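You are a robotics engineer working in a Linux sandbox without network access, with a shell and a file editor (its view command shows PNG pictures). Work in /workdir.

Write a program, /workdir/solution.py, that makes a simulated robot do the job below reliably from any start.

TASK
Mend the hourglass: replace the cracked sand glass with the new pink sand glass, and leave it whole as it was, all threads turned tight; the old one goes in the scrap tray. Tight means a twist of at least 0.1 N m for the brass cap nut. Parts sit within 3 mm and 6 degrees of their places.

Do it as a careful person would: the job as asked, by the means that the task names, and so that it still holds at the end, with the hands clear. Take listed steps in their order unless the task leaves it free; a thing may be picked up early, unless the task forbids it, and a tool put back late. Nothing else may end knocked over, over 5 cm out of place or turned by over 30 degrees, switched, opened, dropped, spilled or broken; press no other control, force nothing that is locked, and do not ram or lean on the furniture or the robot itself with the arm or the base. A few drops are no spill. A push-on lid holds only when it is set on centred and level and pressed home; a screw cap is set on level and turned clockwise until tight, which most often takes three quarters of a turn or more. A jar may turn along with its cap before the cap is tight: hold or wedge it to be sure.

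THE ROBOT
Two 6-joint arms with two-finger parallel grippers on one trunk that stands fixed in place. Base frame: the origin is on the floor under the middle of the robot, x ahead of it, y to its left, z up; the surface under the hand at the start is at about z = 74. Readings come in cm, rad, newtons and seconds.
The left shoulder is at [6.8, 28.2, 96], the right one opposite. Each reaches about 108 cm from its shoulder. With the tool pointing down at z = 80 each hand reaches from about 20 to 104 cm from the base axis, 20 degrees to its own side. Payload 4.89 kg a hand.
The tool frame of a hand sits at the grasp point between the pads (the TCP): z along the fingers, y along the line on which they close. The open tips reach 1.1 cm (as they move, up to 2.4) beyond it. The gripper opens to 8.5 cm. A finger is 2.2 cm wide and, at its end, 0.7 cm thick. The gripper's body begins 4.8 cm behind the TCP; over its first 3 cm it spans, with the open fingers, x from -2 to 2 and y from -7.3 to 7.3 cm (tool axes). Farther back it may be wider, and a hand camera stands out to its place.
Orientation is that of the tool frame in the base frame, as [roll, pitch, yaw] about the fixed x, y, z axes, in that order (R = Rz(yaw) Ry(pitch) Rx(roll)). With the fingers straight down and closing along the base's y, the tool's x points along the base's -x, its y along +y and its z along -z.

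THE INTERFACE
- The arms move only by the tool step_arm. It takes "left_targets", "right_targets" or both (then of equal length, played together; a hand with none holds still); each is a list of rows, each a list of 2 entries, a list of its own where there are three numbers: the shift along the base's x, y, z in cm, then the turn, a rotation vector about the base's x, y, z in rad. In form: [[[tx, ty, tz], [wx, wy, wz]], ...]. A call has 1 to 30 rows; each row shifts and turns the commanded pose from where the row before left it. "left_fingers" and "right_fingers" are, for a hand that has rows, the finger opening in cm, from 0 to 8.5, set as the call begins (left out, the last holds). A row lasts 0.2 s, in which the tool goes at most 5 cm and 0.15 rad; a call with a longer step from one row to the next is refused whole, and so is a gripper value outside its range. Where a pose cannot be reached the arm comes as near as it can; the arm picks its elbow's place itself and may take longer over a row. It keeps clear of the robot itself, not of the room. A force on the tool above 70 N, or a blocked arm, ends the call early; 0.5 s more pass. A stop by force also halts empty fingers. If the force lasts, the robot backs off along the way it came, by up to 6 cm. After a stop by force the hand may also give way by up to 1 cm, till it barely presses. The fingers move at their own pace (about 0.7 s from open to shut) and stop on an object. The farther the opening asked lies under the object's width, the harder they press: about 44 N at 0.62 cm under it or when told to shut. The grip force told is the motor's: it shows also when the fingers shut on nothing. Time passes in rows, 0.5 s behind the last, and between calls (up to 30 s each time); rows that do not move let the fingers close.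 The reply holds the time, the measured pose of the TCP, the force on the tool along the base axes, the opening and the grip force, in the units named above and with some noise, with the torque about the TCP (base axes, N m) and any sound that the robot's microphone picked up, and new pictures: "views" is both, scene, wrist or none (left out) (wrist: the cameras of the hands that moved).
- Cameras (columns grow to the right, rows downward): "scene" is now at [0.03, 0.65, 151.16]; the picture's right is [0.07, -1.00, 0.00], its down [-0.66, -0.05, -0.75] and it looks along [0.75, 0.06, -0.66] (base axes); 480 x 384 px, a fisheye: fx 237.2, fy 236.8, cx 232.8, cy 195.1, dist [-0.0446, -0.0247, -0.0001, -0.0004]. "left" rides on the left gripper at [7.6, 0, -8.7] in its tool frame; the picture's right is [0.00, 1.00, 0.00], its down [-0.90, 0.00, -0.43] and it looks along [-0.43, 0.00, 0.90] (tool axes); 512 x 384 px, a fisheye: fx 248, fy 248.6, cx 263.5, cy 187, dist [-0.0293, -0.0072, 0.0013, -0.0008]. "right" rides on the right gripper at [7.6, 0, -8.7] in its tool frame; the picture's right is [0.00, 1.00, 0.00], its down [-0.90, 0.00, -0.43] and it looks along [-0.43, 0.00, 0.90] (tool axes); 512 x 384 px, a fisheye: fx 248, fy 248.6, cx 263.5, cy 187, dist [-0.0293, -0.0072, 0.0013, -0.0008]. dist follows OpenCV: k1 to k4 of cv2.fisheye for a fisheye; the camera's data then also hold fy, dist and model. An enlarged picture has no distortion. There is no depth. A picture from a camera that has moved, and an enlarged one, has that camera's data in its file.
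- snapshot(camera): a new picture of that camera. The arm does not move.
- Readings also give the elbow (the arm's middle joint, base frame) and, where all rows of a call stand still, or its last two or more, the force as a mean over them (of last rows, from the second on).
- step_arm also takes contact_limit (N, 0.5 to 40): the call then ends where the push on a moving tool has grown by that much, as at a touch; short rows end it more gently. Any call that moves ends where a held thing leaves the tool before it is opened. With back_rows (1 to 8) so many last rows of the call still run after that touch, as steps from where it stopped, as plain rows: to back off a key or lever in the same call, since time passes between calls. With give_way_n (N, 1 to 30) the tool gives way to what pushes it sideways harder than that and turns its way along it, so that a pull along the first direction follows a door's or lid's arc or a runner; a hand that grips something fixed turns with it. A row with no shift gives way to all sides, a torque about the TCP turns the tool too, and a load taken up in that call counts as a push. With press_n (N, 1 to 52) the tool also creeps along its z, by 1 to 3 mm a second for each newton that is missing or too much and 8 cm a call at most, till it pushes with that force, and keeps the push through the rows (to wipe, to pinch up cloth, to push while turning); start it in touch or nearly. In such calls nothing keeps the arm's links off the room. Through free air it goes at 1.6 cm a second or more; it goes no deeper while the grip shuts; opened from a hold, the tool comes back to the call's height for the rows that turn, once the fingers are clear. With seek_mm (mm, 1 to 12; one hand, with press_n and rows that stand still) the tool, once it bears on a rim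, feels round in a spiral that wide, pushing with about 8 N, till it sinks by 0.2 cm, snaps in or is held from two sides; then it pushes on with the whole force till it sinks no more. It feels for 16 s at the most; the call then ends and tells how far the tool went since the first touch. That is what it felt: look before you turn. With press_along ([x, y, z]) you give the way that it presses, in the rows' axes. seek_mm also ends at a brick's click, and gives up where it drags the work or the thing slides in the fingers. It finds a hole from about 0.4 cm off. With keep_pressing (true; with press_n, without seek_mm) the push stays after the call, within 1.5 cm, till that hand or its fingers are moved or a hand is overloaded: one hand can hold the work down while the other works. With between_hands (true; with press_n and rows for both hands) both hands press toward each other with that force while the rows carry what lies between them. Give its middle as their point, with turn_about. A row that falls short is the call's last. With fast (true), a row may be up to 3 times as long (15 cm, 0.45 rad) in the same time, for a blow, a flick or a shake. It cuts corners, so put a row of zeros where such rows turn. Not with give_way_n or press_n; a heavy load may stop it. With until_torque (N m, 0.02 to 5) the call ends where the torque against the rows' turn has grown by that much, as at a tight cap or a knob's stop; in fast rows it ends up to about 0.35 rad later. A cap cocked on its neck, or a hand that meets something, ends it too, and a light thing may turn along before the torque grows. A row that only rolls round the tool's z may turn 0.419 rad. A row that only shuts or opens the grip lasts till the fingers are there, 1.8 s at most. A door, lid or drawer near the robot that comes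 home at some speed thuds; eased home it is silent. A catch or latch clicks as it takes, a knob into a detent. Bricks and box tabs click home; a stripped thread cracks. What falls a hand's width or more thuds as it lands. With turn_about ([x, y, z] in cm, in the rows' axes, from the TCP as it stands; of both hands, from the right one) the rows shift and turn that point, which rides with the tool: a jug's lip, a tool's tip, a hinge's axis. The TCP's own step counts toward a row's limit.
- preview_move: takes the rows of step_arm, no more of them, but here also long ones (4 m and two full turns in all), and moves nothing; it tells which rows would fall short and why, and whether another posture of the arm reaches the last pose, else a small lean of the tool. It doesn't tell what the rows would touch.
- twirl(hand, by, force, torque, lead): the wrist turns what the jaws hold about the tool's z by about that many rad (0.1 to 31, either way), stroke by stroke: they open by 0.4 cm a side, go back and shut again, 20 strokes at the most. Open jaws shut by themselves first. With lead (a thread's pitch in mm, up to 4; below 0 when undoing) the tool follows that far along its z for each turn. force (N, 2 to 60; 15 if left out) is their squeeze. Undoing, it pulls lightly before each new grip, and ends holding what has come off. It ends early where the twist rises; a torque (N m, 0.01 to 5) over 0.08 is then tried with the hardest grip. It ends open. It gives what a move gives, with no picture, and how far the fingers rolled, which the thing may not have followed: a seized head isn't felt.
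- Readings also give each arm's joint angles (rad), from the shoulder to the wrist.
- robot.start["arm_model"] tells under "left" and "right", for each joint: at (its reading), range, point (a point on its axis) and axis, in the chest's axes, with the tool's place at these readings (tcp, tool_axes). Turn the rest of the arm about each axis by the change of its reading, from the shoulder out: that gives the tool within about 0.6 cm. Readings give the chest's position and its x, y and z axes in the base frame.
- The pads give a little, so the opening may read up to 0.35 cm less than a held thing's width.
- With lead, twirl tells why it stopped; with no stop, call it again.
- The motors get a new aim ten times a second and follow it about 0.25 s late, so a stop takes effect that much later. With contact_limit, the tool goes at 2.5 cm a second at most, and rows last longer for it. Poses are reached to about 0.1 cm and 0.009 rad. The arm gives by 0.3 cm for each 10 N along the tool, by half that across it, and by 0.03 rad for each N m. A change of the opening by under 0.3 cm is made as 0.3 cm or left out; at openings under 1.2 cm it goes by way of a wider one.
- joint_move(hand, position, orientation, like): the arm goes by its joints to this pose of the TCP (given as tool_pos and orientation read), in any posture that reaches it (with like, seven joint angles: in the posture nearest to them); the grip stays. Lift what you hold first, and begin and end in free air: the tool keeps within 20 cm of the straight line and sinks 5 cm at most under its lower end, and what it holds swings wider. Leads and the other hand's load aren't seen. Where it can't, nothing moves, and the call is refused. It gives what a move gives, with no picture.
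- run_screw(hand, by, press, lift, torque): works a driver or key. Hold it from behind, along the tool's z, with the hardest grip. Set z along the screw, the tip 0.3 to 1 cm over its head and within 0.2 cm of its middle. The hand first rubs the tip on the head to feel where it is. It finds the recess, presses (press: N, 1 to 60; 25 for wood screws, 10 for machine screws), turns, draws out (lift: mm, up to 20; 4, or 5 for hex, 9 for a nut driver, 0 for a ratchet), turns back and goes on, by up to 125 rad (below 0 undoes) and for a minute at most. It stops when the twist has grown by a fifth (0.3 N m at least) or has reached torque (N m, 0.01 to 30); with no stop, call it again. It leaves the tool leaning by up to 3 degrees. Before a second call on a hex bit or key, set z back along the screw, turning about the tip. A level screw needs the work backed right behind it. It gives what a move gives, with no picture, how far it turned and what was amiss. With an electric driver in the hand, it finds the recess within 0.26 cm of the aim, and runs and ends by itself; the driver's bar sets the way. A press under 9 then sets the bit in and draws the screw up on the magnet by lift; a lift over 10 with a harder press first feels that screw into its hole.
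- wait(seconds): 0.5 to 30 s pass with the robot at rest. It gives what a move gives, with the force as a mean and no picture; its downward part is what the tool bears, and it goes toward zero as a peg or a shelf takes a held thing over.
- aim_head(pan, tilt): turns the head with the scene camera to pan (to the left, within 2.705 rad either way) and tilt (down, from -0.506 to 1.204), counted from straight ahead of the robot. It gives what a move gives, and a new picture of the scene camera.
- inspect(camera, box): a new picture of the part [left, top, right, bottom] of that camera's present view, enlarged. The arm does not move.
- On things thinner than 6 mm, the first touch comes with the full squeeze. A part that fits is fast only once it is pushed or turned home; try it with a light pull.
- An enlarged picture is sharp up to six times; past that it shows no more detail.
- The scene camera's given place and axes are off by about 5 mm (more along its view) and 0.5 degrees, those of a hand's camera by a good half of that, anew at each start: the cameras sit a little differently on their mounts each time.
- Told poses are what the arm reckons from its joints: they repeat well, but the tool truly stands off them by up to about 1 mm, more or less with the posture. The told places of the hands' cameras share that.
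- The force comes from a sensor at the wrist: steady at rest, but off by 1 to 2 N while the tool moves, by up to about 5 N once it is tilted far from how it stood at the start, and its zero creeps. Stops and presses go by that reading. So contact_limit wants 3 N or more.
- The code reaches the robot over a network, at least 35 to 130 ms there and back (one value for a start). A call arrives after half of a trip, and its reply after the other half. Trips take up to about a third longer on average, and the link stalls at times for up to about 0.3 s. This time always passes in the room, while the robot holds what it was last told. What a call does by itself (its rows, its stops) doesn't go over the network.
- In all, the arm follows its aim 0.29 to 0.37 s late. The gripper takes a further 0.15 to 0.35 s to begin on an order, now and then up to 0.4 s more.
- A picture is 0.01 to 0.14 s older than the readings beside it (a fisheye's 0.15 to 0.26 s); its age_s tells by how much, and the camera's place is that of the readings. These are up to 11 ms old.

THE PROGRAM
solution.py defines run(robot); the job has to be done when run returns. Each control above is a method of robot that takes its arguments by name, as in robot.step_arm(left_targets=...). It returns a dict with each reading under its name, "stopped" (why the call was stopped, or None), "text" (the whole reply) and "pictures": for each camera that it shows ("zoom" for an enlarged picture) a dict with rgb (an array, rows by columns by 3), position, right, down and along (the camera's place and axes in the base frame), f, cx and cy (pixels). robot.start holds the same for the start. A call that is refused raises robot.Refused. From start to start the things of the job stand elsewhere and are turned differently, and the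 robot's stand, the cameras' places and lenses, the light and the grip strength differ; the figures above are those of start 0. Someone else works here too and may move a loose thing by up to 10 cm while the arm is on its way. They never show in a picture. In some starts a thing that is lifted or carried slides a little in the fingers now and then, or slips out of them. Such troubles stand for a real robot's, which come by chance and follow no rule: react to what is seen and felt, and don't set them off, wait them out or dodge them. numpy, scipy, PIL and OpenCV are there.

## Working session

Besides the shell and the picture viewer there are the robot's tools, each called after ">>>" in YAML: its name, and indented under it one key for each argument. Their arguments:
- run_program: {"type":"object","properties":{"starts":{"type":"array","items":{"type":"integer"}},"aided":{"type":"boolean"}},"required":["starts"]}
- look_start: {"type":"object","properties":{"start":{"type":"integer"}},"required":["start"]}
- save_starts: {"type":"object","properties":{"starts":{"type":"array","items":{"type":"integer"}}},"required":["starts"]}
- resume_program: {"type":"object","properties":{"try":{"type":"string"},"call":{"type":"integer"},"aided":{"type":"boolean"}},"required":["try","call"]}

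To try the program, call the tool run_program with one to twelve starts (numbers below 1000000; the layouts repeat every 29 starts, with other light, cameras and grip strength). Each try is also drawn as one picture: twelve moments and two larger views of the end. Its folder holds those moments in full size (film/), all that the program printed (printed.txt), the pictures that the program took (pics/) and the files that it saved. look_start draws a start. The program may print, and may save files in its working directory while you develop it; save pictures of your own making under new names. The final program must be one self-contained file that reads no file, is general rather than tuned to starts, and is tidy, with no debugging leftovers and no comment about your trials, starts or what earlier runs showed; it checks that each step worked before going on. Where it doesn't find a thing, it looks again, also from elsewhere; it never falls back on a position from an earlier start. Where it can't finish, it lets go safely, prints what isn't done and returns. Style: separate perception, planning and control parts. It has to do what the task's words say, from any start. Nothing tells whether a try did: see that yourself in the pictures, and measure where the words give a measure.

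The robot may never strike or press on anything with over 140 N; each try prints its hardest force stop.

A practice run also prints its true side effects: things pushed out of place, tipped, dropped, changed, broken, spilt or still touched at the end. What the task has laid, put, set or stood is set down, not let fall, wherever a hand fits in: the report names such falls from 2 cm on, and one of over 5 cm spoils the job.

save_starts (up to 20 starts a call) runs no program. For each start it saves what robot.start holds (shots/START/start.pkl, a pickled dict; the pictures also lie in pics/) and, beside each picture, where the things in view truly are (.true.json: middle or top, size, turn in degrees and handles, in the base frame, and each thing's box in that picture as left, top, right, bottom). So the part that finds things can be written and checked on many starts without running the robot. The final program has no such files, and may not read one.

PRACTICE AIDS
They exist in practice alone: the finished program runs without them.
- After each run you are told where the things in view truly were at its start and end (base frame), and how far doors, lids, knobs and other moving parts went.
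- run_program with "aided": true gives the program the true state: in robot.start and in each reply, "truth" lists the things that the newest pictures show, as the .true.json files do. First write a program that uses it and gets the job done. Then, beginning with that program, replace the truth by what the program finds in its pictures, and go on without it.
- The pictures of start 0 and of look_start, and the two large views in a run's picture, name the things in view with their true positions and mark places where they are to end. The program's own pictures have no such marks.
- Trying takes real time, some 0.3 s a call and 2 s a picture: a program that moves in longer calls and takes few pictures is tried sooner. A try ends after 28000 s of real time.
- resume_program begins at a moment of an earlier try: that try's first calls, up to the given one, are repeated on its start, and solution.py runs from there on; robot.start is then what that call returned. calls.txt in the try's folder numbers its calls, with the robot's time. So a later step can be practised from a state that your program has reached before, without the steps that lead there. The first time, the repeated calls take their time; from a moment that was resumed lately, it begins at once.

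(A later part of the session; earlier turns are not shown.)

```bash
cd /workdir && cat src/d_finding.py src/e_planning.py
```

```text
# ---------------------------------------------------------------------------
# Perception: finding the parts
# ---------------------------------------------------------------------------

LOOSE = np.array([0.5, 0.5, 0.5, 0.1, 0.1, 0.15])
MOUNTED, RESTING, HELD, ASTRAY = "mounted", "resting", "held", "astray"
UPRIGHT, LYING, UPSIDE_DOWN = 0.0, np.pi / 2, np.pi       # postures: the tilt of a part's axis


def posed(posture, yaw=0.0):
    return turned(UP * yaw) @ turned([0, posture, 0])


@dataclass(eq=False)
class Part:
    """A thing of the job: how it looks, where it belongs in the frame, and where it was last seen."""
    name: str
    shape: list
    state: str
    seat: np.ndarray = None
    postures: tuple = (UPRIGHT,)
    tint: tuple = None      # colour of a patch on it, the patch's height, its least and greatest area
    pose: Pose = field(default_factory=lambda: Pose(np.zeros(3)))

    @property
    def heights(self):
        ends = [lathe.at[2] + lathe.profile[k, 1] for lathe in self.shape for k in (0, -1)]
        return min(ends), max(ends)

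    @property
    def radius(self):
        return max(span(lathe.at) + lathe.profile[:, 0].max() for lathe in self.shape)

    @property
    def round_pieces(self):
        return [lathe for lathe in self.shape if span(lathe.at) == 0]

    @property
    def is_round(self):
        return len(self.round_pieces) == len(self.shape)

    @property
    def posture(self):
        return min(self.postures, key=lambda posture: abs(posture - self.pose.tilt))

    @property
    def centre(self):
        """The point of its axis by which it is looked for and placed."""
        return UP * (self.tint[1] if self.tint else np.mean(self.heights))

    @property
    def place(self):
        return self.pose.out(self.centre)

    def depth(self, axes):
        """How far it reaches under its origin when it is turned like this."""
        down = [span(axes[:, 2]), -axes[2, 2]]
        return max((lathe.profile @ down).max() + lathe.at[2] * down[1] for lathe in self.round_pieces)

    def resting(self, place, axes):
        """Its pose when it is turned like this and rests at a place."""
        return Pose(at_height(place - axes @ self.centre, place[2] + self.depth(axes)), axes)

    def rest_at(self, pose, levels=None):
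        """Takes over a pose, brought into the nearest posture, on the nearest of some levels or on its own."""
        height, self.pose, axis = self.pose.place[2], pose, pose.axes[:, 2]
        axes = aligning(axis, posed(self.posture, bearing(axis))[:, 2]) @ pose.axes
        heights = [height] if levels is None else np.array(levels) + self.depth(axes)
        self.pose = Pose(at_height(pose.place, min(heights, key=lambda z: abs(z - pose.place[2]))), axes)

    def hull(self, pose):
        """Points round its two ends."""
        return pose.out(np.vstack([circle(UP * z, self.radius) for z in self.heights]))


def tinted(view, tint):
    """Mask of the pixels of a colour, judged against the white of the table."""
    rgb = cv2.GaussianBlur(view.rgb, (0, 0), 1.0) + 1
    high, low = rgb.max(axis=2), rgb.min(axis=2)
    pale = (high - low < 0.2 * high) & (high > 100) & (high < 252)
    rgb /= np.median(rgb[pale], axis=0) if pale.mean() > 0.02 else 180
    red, green, blue = np.moveaxis(rgb, 2, 0)
    return {"table": (rgb.min(axis=2) > 0.88 * rgb.max(axis=2)) & (green > 0.5),
            "brass": (red > 1.05 * green) & (red < 1.65 * green) & (green > 1.45 * blue) & (red > 0.25),
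            "pink": (red > 1.3 * green) & (blue > 1.06 * green) & (red > 1.15 * blue),
            "red": (red > 1.3 * green) & (blue < 1.15 * green) & (blue > 0.8 * green) & (red > 0.4)}[tint]


def ground_plan(view, tint, centre, radius, step):
    """Points of the level plane round a centre, and which of them show a colour."""
    ticks = np.arange(-radius, radius, step)
    points = centre + np.stack([*np.meshgrid(ticks, ticks), np.zeros((len(ticks),) * 2)], axis=-1)
    return points, (view.sample(tinted(view, tint).astype(np.float32), view.project(points)) > 0.5).astype(np.uint8)


def patches(view, tint, centre, radius, step=0.2):
    """Pose, area and (short, long) sides of each patch of a colour on the level of centre, nearest first."""
    points, mask = ground_plan(view, tint, centre, radius, step)
    mask = cv2.morphologyEx(mask, cv2.MORPH_CLOSE, np.ones((3, 3), np.uint8))
    found = []
    for outline in cv2.findContours(mask, cv2.RETR_EXTERNAL, cv2.CHAIN_APPROX_SIMPLE)[0]:
        middle, sides, angle = cv2.minAreaRect(outline)
        pose = Pose.upright(points[0, 0] + step * np.r_[middle, 0], np.radians(angle + 90 * (sides[0] > sides[1])))
        found.append((pose, cv2.contourArea(cv2.convexHull(outline)) * step ** 2, np.sort(sides) * step))
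    return sorted(found, key=lambda patch: span(patch[0].place - centre))


class EdgeMaps:
    """Edges of a view by their direction, spread out so that a coarse grid of poses cannot miss them."""

    def __init__(self, view, spread):
        self.view = view
        angles = np.arange(8) * np.pi / 8
        along_x, along_y = view.slopes
        across = np.array([np.linalg.norm(along_x * np.cos(a) + along_y * np.sin(a), axis=2) for a in angles])
        beliefs = view.belief(0.6 * np.maximum(across - np.roll(across, 4, axis=0), 0))
        beliefs *= across > 0.9 * across.max(axis=0)
        disc = cv2.getStructuringElement(cv2.MORPH_ELLIPSE, (2 * spread + 1,) * 2)
        self.maps = np.array([cv2.GaussianBlur(cv2.dilate(layer.astype(np.float32), disc), (0, 0), spread / 2)
                              for layer in beliefs])

    def scores(self, shape, pose, shifts):
        trace = Trace(self.view, shape, pose)
        some = slice(None, None, len(trace.points) // 150 + 1)
        normals = trace.normals[some]
        layers = np.round(np.arctan2(normals[:, 1], normals[:, 0]) * 8 / np.pi).astype(int) % 8
        pixels = np.round(self.view.project(pose.out(trace.points[some]) + shifts[:, None])).astype(int)
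        inside = np.all((pixels >= 0) & (pixels < self.view.size), axis=-1)
        pixels *= inside[..., None]
        return (self.maps[layers, pixels[..., 1], pixels[..., 0]] * inside).sum(axis=1) / (len(layers) + 15)


edge_maps = lru_cache(maxsize=4)(EdgeMaps)


def scan(view, part, place, radius, turns, count):
    """The likeliest few poses of a part that rests within a radius of a place, turned in one of these ways."""
    scale = view.scale(place + UP * part.heights[1])
    step = max(radius / 50, 2.5 / scale)
    maps = edge_maps(view, int(0.6 * step * scale) + 1)
    ticks = np.arange(-int(radius / step), int(radius / step) + 1) * step
    shifts = np.array([(x, y, 0) for x in ticks for y in ticks if np.hypot(x, y) <= radius])
    tile = 0.25 * np.linalg.norm(place + UP * part.heights[1] - view.camera().place)
    tiles = np.round(shifts / tile) * tile
    scores = np.zeros((len(shifts), len(turns)))
    for middle in np.unique(tiles, axis=0):
        own = np.all(tiles == middle, axis=1)
        for k, axes in enumerate(turns):
            scores[own, k] = maps.scores(part.round_pieces, part.resting(place + middle, axes), shifts[own] - middle)
    poses = []
    for _ in range(count):
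        best, k = np.unravel_index(np.argmax(scores), scores.shape)
        scores[np.linalg.norm(shifts - shifts[best], axis=1) < 4 * step] = 0
        spins = [0.0] if part.is_round else np.radians(np.arange(-60, 60, 3))
        spun = [part.resting(place + shifts[best], turns[k] @ turned(UP * spin)) for spin in spins]
        poses.append(max(spun, key=lambda pose: maps.scores(part.shape, pose, np.zeros((1, 3)))[0]))
    return poses, step


def confirmed(fit, part, score=0.33, share=0.2):
    """Whether a fit shows the part: its outline and, if it is upright, most of what is in sight at its three posts."""
    at_posts = sorted(found for name, found in fit.support.items() if name[:-1] in ("nut", "stud", "hole")) or [0.0]
    return (fit.score > score and fit.points > 50
            and (part.is_round or fit.pose.tilt > 1.0 or at_posts[len(at_posts) // 2] > share))


def is_sure(fit, part):
    return fit is not None and confirmed(fit, part, 0.45, 0.33)


def best_of(fits, part):
    return max((fit for fit in fits if fit and confirmed(fit, part)), key=lambda fit: fit.score, default=None)


def resting(view):
    """How far the fit of a thing that rests on a known level may shift and turn."""
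    return np.array([1.0, 1.0, view.doubt, 0.002, 0.002, 0.1])


def track(view, part):
    """The part's fit if it is still about where it was."""
    return best_of([fit_shape([view], part.shape, part.pose, resting(view), 0.35 + view.doubt)], part)


def spot(view, part, centre, radius, levels, taken=(), postures=(UPRIGHT,), freedom=None):
    """The best fit of the part on one of these levels within a radius of centre, but not at a place that is taken."""
    freedom = resting(view) if freedom is None else freedom
    fits = []
    for level in levels:
        areas = [(at_height(centre, level), radius, 3)]
        if part.tint and radius > 2.5:
            tint, height, least, most = part.tint
            areas = [(at_height(patch.place, level), 1.5, 1)
                     for patch, area, _ in patches(view, tint, at_height(centre, level + height), radius + 2)
                     if least < area < most and view.shows(patch.place[None]).all()][:6]
        for (place, reach, count), posture in product(areas, postures):
            yaws = np.arange(32) * TURN / 32 if posture == LYING else [part.pose.yaw]
            poses, step = scan(view, part, place, reach, [posed(posture, yaw) for yaw in yaws], count)
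            if posture == LYING:
                poses += [pose @ Pose(UP * sum(part.heights), posed(UPSIDE_DOWN)) for pose in poses]
            fits += [fit_shape([view], part.shape, pose, freedom, 1.5 * step + freedom[2]) for pose in poses]
    return best_of([fit for fit in fits if all(span(fit.pose.out(part.centre) - place) > 1.5 for place in taken)], part)


def spot_stray(view, scene, part, centre, misses):
    """The best fit of a part that may rest anywhere round a centre, in any posture."""
    taken, frame, fits = scene.places(part) + misses, scene.frame, []
    if part is not frame:
        view.blockers.append(([Lathe("frame", [(frame.radius, 0), (frame.radius, PLATE_TOP)])], frame.pose))
    if part in scene.nuts and scene.plate.state == MOUNTED:
        fits.append(spot(view, part, frame.place, frame.radius, [scene.plate_level], taken, part.postures))
    return best_of(fits + [spot(view, part, centre, 22.0, scene.levels(), taken, part.postures)], part)


def fit_loose(view, part, pivot):
    """The fit of a part that may have shifted or spun from its pose, or swung about the place and y axis of a pivot."""
    fit = best_of([fit_shape([view], part.shape, part.pose, LOOSE, reach) for reach in (0.25, 0.7)], part)
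    if is_sure(fit, part):
        return fit
    local = pivot.inverse() @ part.pose
    starts = [pivot.nudged(np.r_[-UP * slide, pivot.axes[:, 1] * swing]) @ local
              for slide in (0.0, 0.6, 1.2) for swing in (0.0, -0.15, 0.15, -0.35, 0.35)]
    if not part.is_round:
        starts += [part.pose @ Pose.upright(np.zeros(3), spin) for spin in np.radians(np.arange(-60, 60, 8))]
    return best_of([fit_shape([view], part.shape, start, LOOSE, 0.5) for start in starts] + [fit], part)


def nut_height(view, nut, seat):
    """How high a nut is over its seat, or None if it is not on its stud."""
    freedom = np.array([0.04, 0.04, 0.3, 0.01, 0.01, 0.0])
    fit = best_of([fit_shape([view], nut.shape, seat.shifted(UP * raised), freedom, 0.2)
                   for raised in np.linspace(0, THREAD, 3)], nut)
    return fit and fit.pose.place[2] - seat.place[2]


def stud_offset(view, seat):
    """How far from a nut's seat its bare stud really is, which the plate's loose fit hides. None if it is not seen."""
    freedom = np.array([0.3, 0.3, 0.02, 0.002, 0.002, 0.0])
    fit = max((fit_shape([view], stud_shape(STUD_TOP - PLATE_TOP), seat.shifted(shift), freedom, 0.25)
               for shift in (np.zeros(3), *circle(np.zeros(3), 0.18, 6))), key=lambda fit: fit.score)
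    return at_height(fit.pose.place - seat.place, 0.0) if fit.score > 0.3 else None


def spot_tray(view, centre, radius):
    """Pose of the red scrap tray, whose foot is on the level of centre."""
    found = patches(view, "red", centre + UP * (TRAY_RIM - 0.7), radius, 0.3)
    trays = [(np.abs(sides - TRAY_SIZE).max(), pose) for pose, _, sides in found]
    misfit, pose = min(trays, key=lambda tray: tray[0], default=(np.inf, None))
    return Pose(at_height(pose.place, centre[2]), pose.axes) if misfit < 4.0 else None


def bare_table(view, centre, radius):
    """Points on the level of the table, and how far inside (below zero: outside) its bare top each is."""
    step = 0.5
    points, mask = ground_plan(view, "table", centre, radius, step)
    mask = cv2.morphologyEx(cv2.medianBlur(mask, 3), cv2.MORPH_OPEN, np.ones((9, 9), np.uint8))
    mask[[0, -1]] = mask[:, [0, -1]] = 0
    inside, outside = (cv2.distanceTransform(side, cv2.DIST_L2, 5) for side in (mask, 1 - mask))
    return points.reshape(-1, 3), step * (inside - outside).ravel()


def calibrate(views, part, mount_freedom):
    """Corrects the mount error that these views of a standing part share. Returns whether they then agree."""
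    mount_error, level = views[0].mount_error, part.pose.place[2]
    singles = [spot(view, part, part.pose.place, 7 * mount_freedom[0], [level]) for view in views]
    pairs = [(view, fit) for view, fit in zip(views, singles) if fit]
    if len(pairs) < max(2, len(views) - 1):
        return False
    system = np.vstack([np.c_[np.eye(3)[:, :2], -view.camera().axes * mount_freedom[:3]] for view, _ in pairs]
                       + [np.c_[np.zeros((3, 2)), 0.03 * np.eye(3)]])
    seen = np.concatenate([fit.pose.place - UP * level for _, fit in pairs] + [np.zeros(3)])
    solution = np.linalg.lstsq(system, seen, rcond=None)[0]
    before, pose = mount_error.copy(), Pose.upright([*solution[:2], level], pairs[0][1].pose.yaw)
    mount_error[:3] += solution[2:] * mount_freedom[:3]
    for reach in (0.25, 0.1):
        fit = fit_shape(views, part.shape, pose, np.array([1.0, 1.0, 0.01, 0.002, 0.002, 0.1]), reach, mount_freedom)
        mount_error += fit.mount_change
        pose = fit.pose
    if fit.score < 0.8 * np.mean([single.score for _, single in pairs]):
        mount_error[:] = before
        return False
    part.rest_at(pose)
    return True


class Scene:
    """What is known of the things on the table."""

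    def __init__(self, table_level):
        self.table_level = table_level
        self.table = self.tray = None
        any_way, not_on_its_head = (UPRIGHT, LYING, UPSIDE_DOWN), (UPRIGHT, LYING)
        self.frame = Part("hourglass", [], RESTING)
        self.plate = Part("end plate", plate_shape(), MOUNTED, UP * PLATE_TOP, any_way)
        self.nuts = [Part("cap nut", nut_shape(), MOUNTED, post + UP * PLATE_TOP, any_way, ("brass", 1.2, 1.0, 12.0))
                     for post in POSTS]
        self.old_glass = Part("cracked glass", glass_shape(pink=False), MOUNTED, UP * GLASS_SEAT, not_on_its_head)
        self.new_glass = Part("pink glass", glass_shape(pink=True), RESTING, UP * GLASS_SEAT, not_on_its_head,
                              ("pink", 2.5, 5.0, 45.0))
        self.note(self.frame, RESTING)

    @property
    def board_level(self):
        return self.table_level + BOARD_THICKNESS

    @property
    def plate_level(self):
        return self.frame.pose.place[2] + PLATE_TOP

    def levels(self, place=None):
        """The levels on which a thing may rest, anywhere or under a point."""
        if place is None:
            return [self.table_level, self.board_level]
        if place[2] > self.plate_level and span(place - self.frame.place) < self.frame.radius:
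            return [self.plate_level]
        if self.in_tray(place):
            return [self.board_level + TRAY_FLOOR]
        points, bare = self.table
        inside = bare[np.argmin(np.linalg.norm(points - place, axis=1))]
        return [self.table_level] * int(inside > -2.0) + [self.board_level] * int(inside < 2.0)

    def set_table_level(self, level):
        shift, self.table_level = UP * (level - self.table_level), level
        self.tray = self.tray.shifted(shift)
        for part in self.loose():
            part.pose = part.pose.shifted(shift)

    def note(self, part, state):
        part.state = state
        self.frame.shape = frame_shape(self.plate.state == MOUNTED,
                                       [k for k, nut in enumerate(self.nuts) if nut.state == MOUNTED])

    def loose(self, but=None):
        """The parts that rest somewhere by themselves."""
        return [part for part in (self.frame, self.plate, *self.nuts, self.old_glass, self.new_glass)
                if part.state == RESTING and part is not but]

    def places(self, but):
        """Where the other parts are, so that they are not taken for this one."""
        return [part.place for part in self.loose(but)] + [
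            self.seat(nut).place for nut in self.nuts if nut.state == MOUNTED and but in self.nuts]

    def seat(self, part, frame=None):
        return (frame or self.frame.pose) @ Pose(part.seat)

    def in_tray(self, place):
        return np.all(np.abs(self.tray.into(place)[:2]) < TRAY_SIZE / 2 - 1.0)

    def obstacles(self, margin, but=None):
        """Middle, radius and top of upright cylinders that hold the loose parts and the tray's walls."""
        found = []
        for part in self.loose(but):
            hull = part.hull(part.pose)
            middle, top = hull.mean(axis=0), hull[:, 2].max()
            if part is self.frame and self.plate.state == MOUNTED:
                found += [(part.pose.out(lathe.at), 1.1, top) for lathe in part.shape
                          if lathe.at[2] + lathe.profile[-1, 1] > STUD_TOP]
                top = self.plate_level
            found.append((middle, max(span(point - middle) for point in hull), top))
        for way in circle(np.zeros(3), 1.0, 40):
            wall = self.tray.out(way / np.abs(way[:2] / (TRAY_SIZE / 2)).max())
            found.append((wall, 1.2, wall[2] + TRAY_RIM))
        return [(middle, radius + margin, top + 0.4 * margin) for middle, radius, top in found]


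# ---------------------------------------------------------------------------
# Planning
# ---------------------------------------------------------------------------

FINGERS_DOWN = np.diag([-1.0, 1.0, -1.0])
FINGER_REACH = 2.42     # of the nearly shut fingers, beyond the TCP
FINGER_HALF_WIDTH = 1.1
OPEN = 8.5


@dataclass
class Grip:
    """How a part is held."""
    height: float       # over the part's origin, of the point of its axis at which the fingers aim
    beyond: float       # how far that point lies beyond the TCP
    open: float         # opening on the way in and out
    shut: float         # opening asked for to hold it
    width: float        # opening that it then reads
    stand_off: float    # from how far before the grasp the part is looked at
    lean: float = 0.0   # of the hand; below zero its camera is on the upper side
    play: float = 0.07  # how far the part may be off that lean when it goes into the frame
    side: float = 0.0   # the angle between the hand's heading and the axis of a lying part


@dataclass
class Grips:
    """The grips for a part. A toppled one is stood up by quarter turns between two opposite leans of the hand."""
    usual: Grip
    from_above: Grip = None     # it lies, and is to be laid elsewhere
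    to_stand_up: Grip = None    # it lies
    to_lay_down: Grip = None    # it is upside down


NUT_GRIP = Grip(1.17, 1.58, 3.2, 1.7, 2.05, 4.5)
KNOB_GRIP = Grip(0.8, 1.8, 3.6, 1.4, 2.0, 5.5, play=0.45)
GLASS_GRIP = Grip(10.09, 1.1, 5.9, 4.2, 4.75, 7.0, np.radians(17.5))
GLASS_GRIPS = Grips(GLASS_GRIP, replace(GLASS_GRIP, height=2.9, lean=0.0), replace(GLASS_GRIP, lean=np.radians(-55)))
GRIPS = {"cap nut": Grips(NUT_GRIP, replace(NUT_GRIP, open=3.6),
                          replace(NUT_GRIP, height=0.56, beyond=2.42, lean=np.radians(-55)),
                          replace(NUT_GRIP, height=0.47, beyond=1.49, lean=np.radians(35))),
         "end plate": Grips(KNOB_GRIP, Grip(-0.6, 6.3, 3.6, 0.6, 1.15, 5.5, side=np.pi / 2),
                            replace(KNOB_GRIP, height=1.0, lean=np.radians(-78)),
                            Grip(-1.5, 2.2, 6.6, 4.5, 5.15, 5.5, np.radians(12))),
         "hourglass": Grips(replace(KNOB_GRIP, height=PLATE_TOP + KNOB_GRIP.height, shut=0.0)),
         "cracked glass": GLASS_GRIPS,
         "pink glass": GLASS_GRIPS}


def pointing(yaw=0.0, lean=0.0):
    """Tool axes with the fingers down, leaning so that they point towards the heading yaw."""
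    return turned(UP * yaw) @ turned([0, -lean, 0]) @ FINGERS_DOWN


def levelled(axes):
    return aligning(axes[:, 2], -UP) @ axes


def lean_of(axes):
    return angle_between(axes[:, 2], -UP)


def way_out(axes):
    """The direction in which a hand leaves a part."""
    return UP if lean_of(axes) < 0.8 else -axes[:, 2]


def grasp(grip, pose, axes):
    """Tool pose for a grip on a part. A hand that leans more takes it higher, so that the fingertips reach no lower."""
    raised = FINGER_HALF_WIDTH * np.sin(max(lean_of(axes) - abs(grip.lean), 0.0))
    return Pose(pose.out(UP * grip.height) + UP * raised - axes[:, 2] * grip.beyond, axes)


def grasp_choices(part, outward, obstacles):
    """Grips and grasps of a resting part in which the hand is clear of the obstacles, the handiest first."""
    grips, sides = GRIPS[part.name], np.arange(-4, 5) * 0.55
    grip = {UPRIGHT: grips.usual, LYING: grips.from_above, UPSIDE_DOWN: grips.to_lay_down}[part.posture]
    leans, choices = np.arange(0, 0.7 - grip.lean, 0.1), []
    if part.posture == LYING:
        along = wrapped(bearing(part.pose.axes[:, 2]) - outward)
        sides = [side for side in wrapped(along + grip.side + np.array([0.0, np.pi])) if abs(side) < 2.6]
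        leans = np.r_[leans, -leans[1:]]
        choices += [(grips.to_stand_up, along, 0.0)] * int(abs(along) < 0.7)
    choices += sorted(product([grip], sides, leans), key=lambda choice: abs(choice[1]) + 12 * abs(choice[2]))
    for grip, side, lean in choices:
        goal = grasp(grip, part.pose, pointing(outward + side, grip.lean + lean))
        if is_clear(goal.out(hand_hull(grip.open)), obstacles):
            yield grip, goal


def axes_in_frame(part, frame, outward):
    """Tool axes for a part in the frame. For a glass, leaning over one post keeps the finger links off the others."""
    lean = GRIPS[part.name].usual.lean
    return pointing(outward + wrapped(frame.yaw + np.pi - outward, TURN / 3) if lean else outward, lean)


def is_fit_for_frame(grip, hold):
    """Whether a part that is held like this can be put into the frame."""
    ideal = grasp(grip, Pose(np.zeros(3)), pointing(0.0, grip.lean)).inverse()
    point = UP * grip.height
    return (angle_between(hold.axes[:, 2], ideal.axes[:, 2]) < grip.play
            and np.linalg.norm(hold.out(point) - ideal.out(point)) < 0.9)


def setting(hold, pose, axes, keyed=False):
    """Tool pose, near these axes, that brings the held part onto the axis of a pose and, if keyed, to its turn."""
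    axes = pose.axes @ hold.axes.T if keyed else aligning(axes @ hold.axes[:, 2], pose.axes[:, 2]) @ axes
    return Pose(pose.place - axes @ hold.place, axes)


def hand_hull(opening):
    """Points on the outside of fingers, gripper, camera and wrist, in the tool frame."""
    tips, links = opening / 2 + 1.0, 4.6 + 0.32 * opening
    depths, widths, lengths = zip((-22.0, 12.0, 12.0), (-17.0, 5.0, 5.0), (-12.0, 4.5, 4.5), (-8.0, 3.0, links),
                                  (-3.5, 2.0, links), (-1.5, 2.0, (tips + links) / 2 + 0.5), (0.0, 1.1, tips + 0.5),
                                  (FINGER_REACH, 1.1, tips))
    points = [(a * np.interp(z, depths, widths), b * np.interp(z, depths, lengths), z)
              for z in np.linspace(depths[0], depths[-1], 17) for a in (-1, 0, 1) for b in (-1, -0.5, 0, 0.5, 1)]
    points += [(x, y, z) for x in (5.0, 7.6, 10.2) for y in (-2.6, 0.0, 2.6) for z in (-7.0, -12.0)]
    return np.array(points)


def is_clear(points, obstacles):
    for middle, radius, top in obstacles:
        low = points[points[:, 2] < top]
        if np.any(np.linalg.norm((low - middle)[:, :2], axis=1) < radius):
            return False
    return True


def crossing(points, start, goal, floor, obstacles):
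    """The lowest ends, over two poses and not under floor, of a straight way that takes these tool points clear."""
    turn = turn_between(start.axes, goal.axes)
    shares = np.linspace(0, 1, int(span(goal.place - start.place) + 8 * np.linalg.norm(turn)) + 2)
    while True:
        first, last = (Pose(at_height(pose.place, max(pose.place[2], floor)), pose.axes) for pose in (start, goal))
        swept = [first.nudged(share * np.r_[last.place - first.place, turn]).out(points) for share in shares]
        if is_clear(np.vstack(swept), obstacles):
            return first, last
        floor = max(floor, min(start.place[2], goal.place[2])) + 1.0


def free_spot(table, wish, room, taken, within):
    """The point of the bare table nearest to a wish with this much room, outside some discs and inside others."""
    points, bare = table
    good = bare >= room
    for middle, radius in taken:
        good &= np.linalg.norm((points - middle)[:, :2], axis=1) >= radius
    for middle, radius in within:
        good &= np.linalg.norm((points - middle)[:, :2], axis=1) <= radius
    if not good.any():
        raise Trouble("there is no free spot on the table")
    return points[good][np.argmin(np.linalg.norm((points[good] - wish)[:, :2], axis=1))]


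def clear_of(place, middle, distance):
    """The point nearest to a place that keeps a distance from a middle."""
    return place + heading(bearing(place - middle)) * max(distance - span(place - middle), 0.0)


def tray_spots(tray, root):
    """Places on the tray's floor, from near its middle to its corner next to an arm's root."""
    corner = np.r_[np.sign(tray.into(root)[:2]) * (TRAY_SIZE / 2 - 3.8), 0.0]
    return [tray.out(share * corner + UP * TRAY_FLOOR) for share in (0.3, 0.65, 1.0)]
```

```bash
cd /workdir && cat src/f_control.py src/h_job.py
```

```text
# ---------------------------------------------------------------------------
# Control: the robot's head and hands
# ---------------------------------------------------------------------------

STILL = [[0.0, 0.0, 0.0], [0.0, 0.0, 0.0]]


class Link:
    """Passes calls to the robot and keeps its newest readings."""

    def __init__(self, robot):
        self.robot, self.readings, self.at_rest = robot, dict(robot.start), True

    def call(self, control, **arguments):
        try:
            reply = getattr(self.robot, control)(**arguments)
        except self.robot.Refused as refusal:
            raise Trouble(f"the robot refused {control}: {refusal}") from refusal
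        if control != "preview_move":
            self.readings.update(reply)
            self.at_rest = control not in ("step_arm", "aim_head")
        return reply

    def enlarge(self, camera, lens, pose, points):
        """An enlarged picture of the part of a fisheye camera's view that holds these points."""
        if not self.at_rest:
            self.call("wait", seconds=0.5)
        local = pose.into(points)
        off_axis = np.maximum(np.linalg.norm(local[:, :2], axis=1), 1e-6)
        angle = np.minimum(np.arctan2(off_axis, local[:, 2]), 0.9)
        angle *= np.polyval([*lens.get("dist", [])[::-1], 1], angle ** 2)
        pixels = [lens["cx"], lens["cy"]] + lens["f"] * local[:, :2] * (angle / off_axis)[:, None]
        size = np.array(np.shape(lens["rgb"])[1::-1]) - 1
        half = np.clip(np.ptp(pixels, axis=0).max() / 2 + 8, 45, size.min() / 2)
        middle = np.clip((pixels.min(axis=0) + pixels.max(axis=0)) / 2, half, size - half)
        box = [int(value) for value in (*(middle - half), *(middle + half))]
        return self.call("inspect", camera=camera, box=box)["pictures"]["zoom"]


class Head:
    def __init__(self, link):
        self.link, self.lens = link, link.readings["pictures"]["scene"]

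    def look(self, centre, radius):
        """Turns to a point and returns a view of the level disc round it."""
        sight = centre - camera_pose(self.lens).place
        self.lens = self.link.call("aim_head", pan=float(bearing(sight)),
                                   tilt=float(np.arctan2(-sight[2], span(sight))))["pictures"]["scene"]
        picture = self.link.enlarge("scene", self.lens, camera_pose(self.lens), circle(centre, radius))
        return View(picture, np.zeros(6), 0.8)


class Hand:
    def __init__(self, link, name):
        self.link, self.name = link, name
        self.lens = link.readings["pictures"][name]
        self.mount = self.pose.inverse() @ camera_pose(self.lens)
        self.mount_error, self.calibrated = np.zeros(6), False
        model = link.readings["arm_model"][name]
        self.root = np.array(model["point"][0]) + link.readings["chest position"]
        self.wrist_sense = np.sign(np.dot(model["axis"][-1], self.pose.axes[:, 2]))
        self.part = self.grip = self.hold = None    # what it carries, how, and that part's pose in the tool frame

    def reading(self, what):
        return self.link.readings[f"{self.name}_{what}"]

    @property
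    def pose(self):
        return Pose(np.array(self.reading("tool_pos"), float),
                    Rotation.from_euler("xyz", self.reading("orientation")).as_matrix())

    @property
    def opening(self):
        return self.reading("grip_width")

    @property
    def roll(self):
        """Angle of the wrist, clockwise from the middle of its range."""
        return self.wrist_sense * self.reading("joint angles")[-1]

    @property
    def twist(self):
        """Torque with which the fingers, at rest, turn something clockwise."""
        return self.reading("moment")[2]

    def felt_twist(self):
        self.link.call("wait", seconds=0.5)
        return self.twist

    def outward(self, point):
        return bearing(point - self.root)

    def look(self, points):
        picture = self.link.enlarge(self.name, self.lens, self.pose @ self.mount, points)
        self.check_grip()
        return View(picture, self.mount_error, 0.04 if self.calibrated else 0.4,
                    camera_pose(picture) @ self.mount.inverse(), self.opening)

    def reaches(self, goal, spare=1.5):
        shift = goal.place + spare * heading(self.outward(goal.place)) - self.pose.place
        row = [shift.tolist(), turn_between(self.pose.axes, goal.axes).tolist()]
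        return "fall short" not in self.link.call("preview_move", **{f"{self.name}_targets": [row]})["text"]

    def first_in_reach(self, goals):
        for goal in goals:
            if self.reaches(goal):
                return goal
        raise Trouble(f"a place is out of the {self.name} arm's reach")

    def drawn_in(self, goal):
        """The pose itself if it is in reach, else one that is nearer to the arm's root."""
        poses = (goal.shifted(-back * heading(self.outward(goal.place))) for back in np.arange(0, 21, 3))
        return next((pose for pose in poses if span(pose.place - self.root) < 72 or self.reaches(pose, 0.5)), goal)

    def is_gripping(self):
        return abs(self.opening - self.grip.width) < 0.6 and self.reading("grip_force") > 3

    def check_grip(self):
        if self.part and not self.is_gripping():
            part, self.part = self.part, None
            part.pose, part.state = self.pose @ self.hold, ASTRAY
            raise Trouble(f"the {part.name} has left the fingers")

    def play(self, rows, fingers=None, **limits):
        """Runs rows. Returns whether one of the limits ended them; any other stop is trouble."""
        for first in range(0, len(rows), 30):
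            arguments = {f"{self.name}_targets": np.array(rows[first:first + 30], float).tolist(), **limits}
            if fingers is not None:
                arguments[f"{self.name}_fingers"] = float(fingers)
            stop = self.link.call("step_arm", **arguments)["stopped"]
            self.check_grip()
            if stop and limits and ("changed by" in stop or "torque grew" in stop):
                return True
            if stop:
                raise Trouble(f"the {self.name} arm was stopped ({stop})")
        return False

    def set_fingers(self, opening):
        self.play([STILL], opening)

    def go(self, goal, pace=3.0, fingers=None, touch=None):
        """Goes straight to a pose, pace cm in a row. Returns whether it met a force of touch on the way."""
        shift, turn = goal.place - self.pose.place, turn_between(self.pose.axes, goal.axes)
        count = int(max(np.linalg.norm(shift) / pace, np.linalg.norm(turn) / 0.14)) + 1
        limits = {"contact_limit": touch} if touch else {}
        return self.play([[shift / count, turn / count]] * count, fingers, **limits)

    def rise(self, height, pace=1.0, touch=None):
        return self.go(self.pose.shifted(UP * height), pace, touch=touch)

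    def settle(self, goal, point=np.zeros(3), within=0.06):
        """Corrects the pose until a point of the tool frame is where the goal puts it."""
        for _ in range(3):
            if span(goal.out(point) - self.pose.out(point)) < within and abs(goal.place[2] - self.pose.place[2]) < 0.15:
                break
            self.go(goal, 0.5)

    def swing(self, angle, rise=0.0, pace=0.41, about=None, **limits):
        """Turns clockwise, seen from above, about the vertical through the TCP or another point."""
        count = int(abs(angle) / (pace if about is None else min(pace, 0.14))) + 1
        arm = np.zeros(3) if about is None else self.pose.place - about
        path = np.array([turned(-UP * angle * k / count) @ arm for k in range(count + 1)])
        return self.play([[step + UP * rise / count, -UP * angle / count] for step in np.diff(path, axis=0)], **limits)

    def wind(self, roll):
        """Rolls the wrist to this angle."""
        axis, angle = self.pose.axes[:, 2], roll - self.roll
        if lean_of(self.pose.axes) < 0.02:
            axis = -UP
        count = int(abs(angle) / 0.41) + 1
        self.play([[np.zeros(3), axis * angle / count]] * count)


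# ---------------------------------------------------------------------------
# The job
# ---------------------------------------------------------------------------

AXIS_DOUBT = np.array([0.1, 0.1, 0.0, 0.0, 0.0, 0.0])
STROKE = 5.6            # of the wrist, between two grips
PRESS = 0.46            # the arm gives this much under about 8 N
SEATED = 0.08           # N m
TIGHT = (0.22, 0.2, 0.18, 0.17, 0.16, 0.15, 0.15, 0.14, 0.14)       # N m, all well over the 0.1 that is asked
ATTEMPTS = 6


class Mending(Workshop):
    """The steps of the job. Each starts from what is known of the scene, so that it can be tried again."""

    def __init__(self, robot):
        super().__init__(robot)
        self.work_place = self.home = self.carrier = None

    # Before and after

    def survey(self):
        scene = self.scene
        for hand in (self.left, self.right):
            hand.go(REST[hand.name], 4.0, OPEN)
        for shift in ([0, 0, 0], [8, 0, 0], [5, 15, 0], [5, -15, 0]):
            centre = at_height(TABLE_MIDDLE + shift, scene.board_level)
            view = self.head.look(centre, TABLE_RADIUS)
            fits = {part: spot(view, part, centre, 32.0, [scene.board_level]) for part in scene.loose()}
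            scene.tray = spot_tray(view, centre, TABLE_RADIUS)
            if all(fits.values()) and scene.tray:
                break
        else:
            raise Trouble("the hourglass, the pink glass and the tray are not all to be seen")
        for part, fit in fits.items():
            part.rest_at(fit.pose, [scene.board_level])
        scene.table = bare_table(view, TABLE_MIDDLE, TABLE_RADIUS)
        self.carrier = min(self.left, self.right, key=lambda hand: span(scene.frame.pose.place - hand.root))

    def choose_work_place(self):
        """A bare spot near the hourglass in easy reach of both arms, whose height a fingertip then feels."""
        scene, hand = self.scene, self.left
        place = free_spot(scene.table, scene.frame.pose.place, scene.frame.radius + 3.5,
                          [(part.pose.place, 18.0) for part in scene.loose()] + self.bad_spots,
                          [(self.left.root, EASY_REACH), (self.right.root, EASY_REACH)])
        over = Pose(place + UP * (FINGER_REACH + 2.0), FINGERS_DOWN)
        self.travel(hand, over, 1.5)
        if not hand.go(over.shifted(UP * -4.0), 0.14, touch=4):
            self.bad_spots.append((place, 5.0))
            raise Trouble("the table is not where it should be")
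        scene.set_table_level(hand.pose.place[2] - FINGER_REACH)
        self.work_place = at_height(place, scene.table_level)
        hand.rise(3.0)

    def bring_hourglass_near(self):
        """Where it stands, no arm can come down upright on all three nuts."""
        hand, frame = self.carrier, self.scene.frame
        if not hand.calibrated:
            self.calibrate(hand)
            self.home = frame.pose
        self.fetch(hand, frame)
        self.set_down(hand, Pose(self.work_place), hand.pose.axes)

    def put_hourglass_back(self):
        hand, scene = self.carrier, self.scene
        if not hand.part:
            scene.tray = self.look_for_tray()
        place = clear_of(self.home.place, scene.tray.place, span(TRAY_SIZE) / 2 + scene.frame.radius + 0.5)
        self.fetch(hand, scene.frame, place)
        self.set_down(hand, Pose(place, self.home.axes), hand.pose.axes, keyed=True)

    # The nuts

    def look_at_nut(self, nut):
        """From over its stud. Returns how high the nut is over its seat, or None if it is not there."""
        hand, scene, last = self.left, self.scene, nut.pose
        self.find(hand, scene.frame,
                  lambda frame: grasp(NUT_GRIP, scene.seat(nut, frame), FINGERS_DOWN).shifted(UP * 4.0), NUT_GRIP.open)
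        nut.pose = seat = scene.seat(nut)
        raised = nut_height(self.view_of(hand, nut, 1.0), nut, seat)
        if raised is None:
            nut.pose = last if nut.state == ASTRAY else seat
        else:
            nut.pose = seat.shifted(UP * (raised if raised > 0.1 else 0.0))
        scene.note(nut, ASTRAY if raised is None else MOUNTED)
        return raised

    def come_onto_nut(self, nut, roll):
        """Goes down round a nut on its stud, with the wrist wound to a roll. Returns whether it is there."""
        hand = self.left
        if nut.state in (RESTING, HELD) or self.look_at_nut(nut) is None:
            return False
        hand.wind(roll)
        if hand.go(grasp(NUT_GRIP, nut.pose, levelled(hand.pose.axes)), 0.5, touch=4):
            raise Trouble("the fingers came down on the nut")
        return True

    def regrip(self, nut, roll):
        """Opens the fingers, winds the wrist to a roll and moves onto the nut, which drags the frame along a little."""
        hand = self.left
        if hand.opening < NUT_GRIP.open - 0.3:
            hand.set_fingers(NUT_GRIP.open)
        if abs(roll - hand.roll) > 0.05:
            hand.wind(roll)
        view = self.view_of(hand, nut)
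        fit = track(view, nut) or spot(view, nut, nut.pose.place, 0.8, [nut.pose.place[2]])
        if not fit:
            raise Trouble("the nut is not between the fingers")
        frame = self.scene.frame
        frame.pose = frame.pose.shifted(at_height(fit.pose.place - self.scene.seat(nut).place, 0.0))
        nut.rest_at(fit.pose)
        hand.settle(grasp(NUT_GRIP, nut.pose, levelled(hand.pose.axes)))

    def stroke(self, nut, angle, **options):
        """Turns the gripped nut clockwise, following its thread. Returns whether the twist rose."""
        start = self.left.roll
        stopped = self.left.swing(angle, -PITCH * angle / TURN, **options)
        nut.pose = nut.pose.shifted(-UP * PITCH * (self.left.roll - start) / TURN)
        return stopped

    def turns_home(self, nut):
        """The angle that is left between a nut and its seat."""
        return (nut.pose.place[2] - self.scene.seat(nut).place[2]) / PITCH * TURN

    def unscrew(self, nut):
        """With the fingers round a nut, undoes it until it yields to a light pull."""
        hand = self.left
        views = [self.view_of(hand, nut)]
        hand.wind(STROKE / 2)
        calibrate(views + [self.view_of(hand, nut)], nut, AXIS_DOUBT)
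        for count in range(12):
            self.regrip(nut, STROKE / 2)
            if count == 0:
                self.close_on(hand, nut, NUT_GRIP, hardest=True)
                self.stroke(nut, -0.6, pace=0.1)
            self.close_on(hand, nut, NUT_GRIP)
            self.stroke(nut, -STROKE / 2 - hand.roll)
            if self.turns_home(nut) > THREAD / PITCH * TURN:
                nut.pose = Pose(at_height(nut.pose.place, self.scene.seat(nut).place[2] + THREAD))
                start = hand.pose
                if not hand.rise(0.5, 0.05, touch=3):
                    nut.pose = nut.pose.shifted(hand.pose.place - start.place)
                    break
        else:
            raise Trouble("a nut does not come off")
        self.note_taken(hand, nut)
        hand.rise(1.6, 0.5)
        hand.wind(0.0)
        self.check_hold(hand)

    def take_nut_off(self, nut):
        scene = self.scene
        if self.come_onto_nut(nut, STROKE / 2 - np.pi):
            self.unscrew(nut)
        else:
            self.fetch(self.left, nut)
        self.park(self.left, scene.frame.pose.place + [3.0, 32.0 - 6.7 * scene.nuts.index(nut), 0.0])

    def start_nut(self, nut):
        """Sets a nut on its stud and gives it half a turn, after which a light pull must not lift it."""
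        hand = self.left
        self.fetch(hand, nut)
        self.mend_hold(hand)
        for _ in range(3):
            self.insert(hand, THREAD, THREAD + 0.7, 4.0)
            nut.pose = Pose(at_height((hand.pose @ hand.hold).place, self.scene.seat(nut).place[2] + THREAD))
            hand.rise(-0.08)
            self.stroke(nut, STROKE / 2 - hand.roll, about=nut.pose.place)
            if hand.rise(0.6, 0.05, touch=3):
                break
            hand.rise(2.0)
        else:
            raise Trouble("a nut does not catch its thread")
        hand.part = None
        self.scene.note(nut, MOUNTED)
        hand.set_fingers(NUT_GRIP.open)
        hand.settle(grasp(NUT_GRIP, nut.pose, levelled(hand.pose.axes)))

    def twist_to(self, nut, aim):
        """Turns a nut slowly through one knurl, or until its twist has reached an aim. Returns whether it has.

        The hand presses down, so that the frame does not turn along on the table.
        """
        hand = self.left
        self.regrip(nut, -1.5)
        hand.rise(PRESS / 2)
        idle = np.mean([hand.felt_twist() for _ in range(3)])
        self.close_on(hand, nut, NUT_GRIP, hardest=True)
        hand.rise(-PRESS)
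        reached = hand.swing(0.56, pace=0.019, until_torque=max(0.03, aim + idle - hand.felt_twist()))
        if reached:
            hand.swing(0.03)
        hand.set_fingers(NUT_GRIP.open)
        return reached

    def tighten(self, nut):
        """If a nut bears on the plate, turns it as tight as the fingers can. Returns whether that is tight enough."""
        return self.twist_to(nut, SEATED) and any(self.twist_to(nut, aim) for aim in TIGHT)

    def put_nut_on(self, nut):
        hand = self.left
        if not self.come_onto_nut(nut, -STROKE / 2):
            self.start_nut(nut)
        for _ in range(14):
            self.regrip(nut, -STROKE / 2)
            self.close_on(hand, nut, NUT_GRIP)
            left = max(self.turns_home(nut), 0.0)
            stopped = self.stroke(nut, min(left + 1.0, STROKE), pace=0.15 if left < STROKE + 1.5 else 0.41,
                                  until_torque=0.06)
            nut.pose = nut.pose.shifted(UP * max(-self.turns_home(nut), 0.0) * PITCH / TURN)
            if (stopped or left + 1.0 < STROKE) and self.tighten(nut):
                break
        else:
            raise Trouble("a nut does not get tight")
        hand.rise(4.0)
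        raised = self.look_at_nut(nut)
        if raised is None or raised > 0.22:
            self.take_nut_off(nut)
            raise Trouble("a nut has not come down on the plate")

    # The plate

    def take_plate_off(self):
        self.take_out(self.left, self.scene.plate)
        self.park(self.left, self.scene.frame.pose.place + [-4.0, -20.0, 0.0])

    def put_plate_on(self):
        hand, plate = self.left, self.scene.plate
        self.take_out(hand, plate)
        self.mend_hold(hand)
        self.insert(hand, 0.0, 2.4, 3.8, aside=8.0)
        self.let_go(hand, MOUNTED)
        self.look_at_frame(hand)

    # The glasses

    def scrap_old_glass(self):
        hand, scene, glass = self.right, self.scene, self.scene.old_glass
        if not hand.part:
            self.calibrate(hand)
        self.take_out(hand, glass)
        for _ in range(3):
            before = scene.tray.place
            axes = pointing(hand.outward(before), GLASS_GRIP.lean)
            vantage = setting(hand.hold, Pose(before + UP * 13.0 - 9.0 * heading(hand.outward(before))), axes)
            self.travel(hand, hand.drawn_in(vantage))
            scene.tray = spot_tray(hand.look(circle(before, 20.0)), before, 24.0) or self.look_for_tray()
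            if span(scene.tray.place - before) < 3.0:
                break
        goal = hand.first_in_reach(setting(hand.hold, Pose(place), axes) for place in tray_spots(scene.tray, hand.root))
        self.set_down(hand, goal @ hand.hold, axes)
        scene.tray = self.look_for_tray()
        if not scene.in_tray(glass.pose.place):
            raise Trouble("the cracked glass is not in the tray")

    def put_new_glass_in(self):
        hand, glass = self.left, self.scene.new_glass
        self.take_out(hand, glass)
        self.mend_hold(hand)
        self.insert(hand, 0.0, 1.3, STUD_TOP - GLASS_SEAT + 1.2)
        self.let_go(hand, MOUNTED, 10.0)
        if not self.is_in_frame(hand, glass) or np.linalg.norm(glass.pose.place - self.scene.seat(glass).place) > 0.45:
            raise Trouble("the pink glass does not sit in its ring")

    # The course of the work

    def steps(self):
        nuts = list(enumerate(self.scene.nuts, 1))
        return [("find the things", self.survey),
                ("choose a place to work", self.choose_work_place),
                ("bring the hourglass near", self.bring_hourglass_near),
                ("check the left camera", self.calibrate, self.left),
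                *((f"take nut {number} off", self.take_nut_off, nut) for number, nut in nuts),
                ("take the end plate off", self.take_plate_off),
                ("put the cracked glass in the tray", self.scrap_old_glass),
                ("put the pink glass in", self.put_new_glass_in),
                ("put the end plate on", self.put_plate_on),
                *((f"screw nut {number} tight", self.put_nut_on, nut) for number, nut in nuts),
                ("put the hourglass back", self.put_hourglass_back),
                ("clear the hands", self.clear_hands)]

    def free_fingers(self):
        """Opens fingers that carry nothing, so that they can rise from whatever is between them."""
        for hand in (self.left, self.right):
            if not hand.part and hand.opening < GLASS_GRIP.open - 0.3:
                hand.set_fingers(3.6 if hand.opening < 3.9 else GLASS_GRIP.open)

    def clear_hands(self):
        """Withdraws both hands. Whatever one still holds is first lowered onto the table, by feel alone."""
        for hand in sorted((self.left, self.right), key=lambda hand: hand.part is None):
            if hand.part:
                pose = hand.part.resting(self.parking(hand, hand.pose.place), (hand.pose @ hand.hold).axes)
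                self.travel(hand, pose.shifted(UP * 3.0) @ hand.hold.inverse())
                hand.rise(-5.0, 0.15, touch=5)
                self.let_go(hand, RESTING)
            self.withdraw(hand)

    def attempt(self, name, step, *arguments):
        """Runs a step until it works, from a new look each time. Returns whether it did."""
        for count in range(ATTEMPTS):
            try:
                if count:
                    self.free_fingers()
                step(*arguments)
                return True
            except Trouble as trouble:
                print(f"Trouble in '{name}': {trouble}.")
        return False


def run(robot):
    job = Mending(robot)
    steps = job.steps()
    for number, step in enumerate(steps):
        if not job.attempt(*step):
            if number:
                job.attempt("let go safely", job.clear_hands)
            print(f"Not done: {', '.join(name for name, *_ in steps[number:])}.")
            return
    print("The hourglass is mended.")
```

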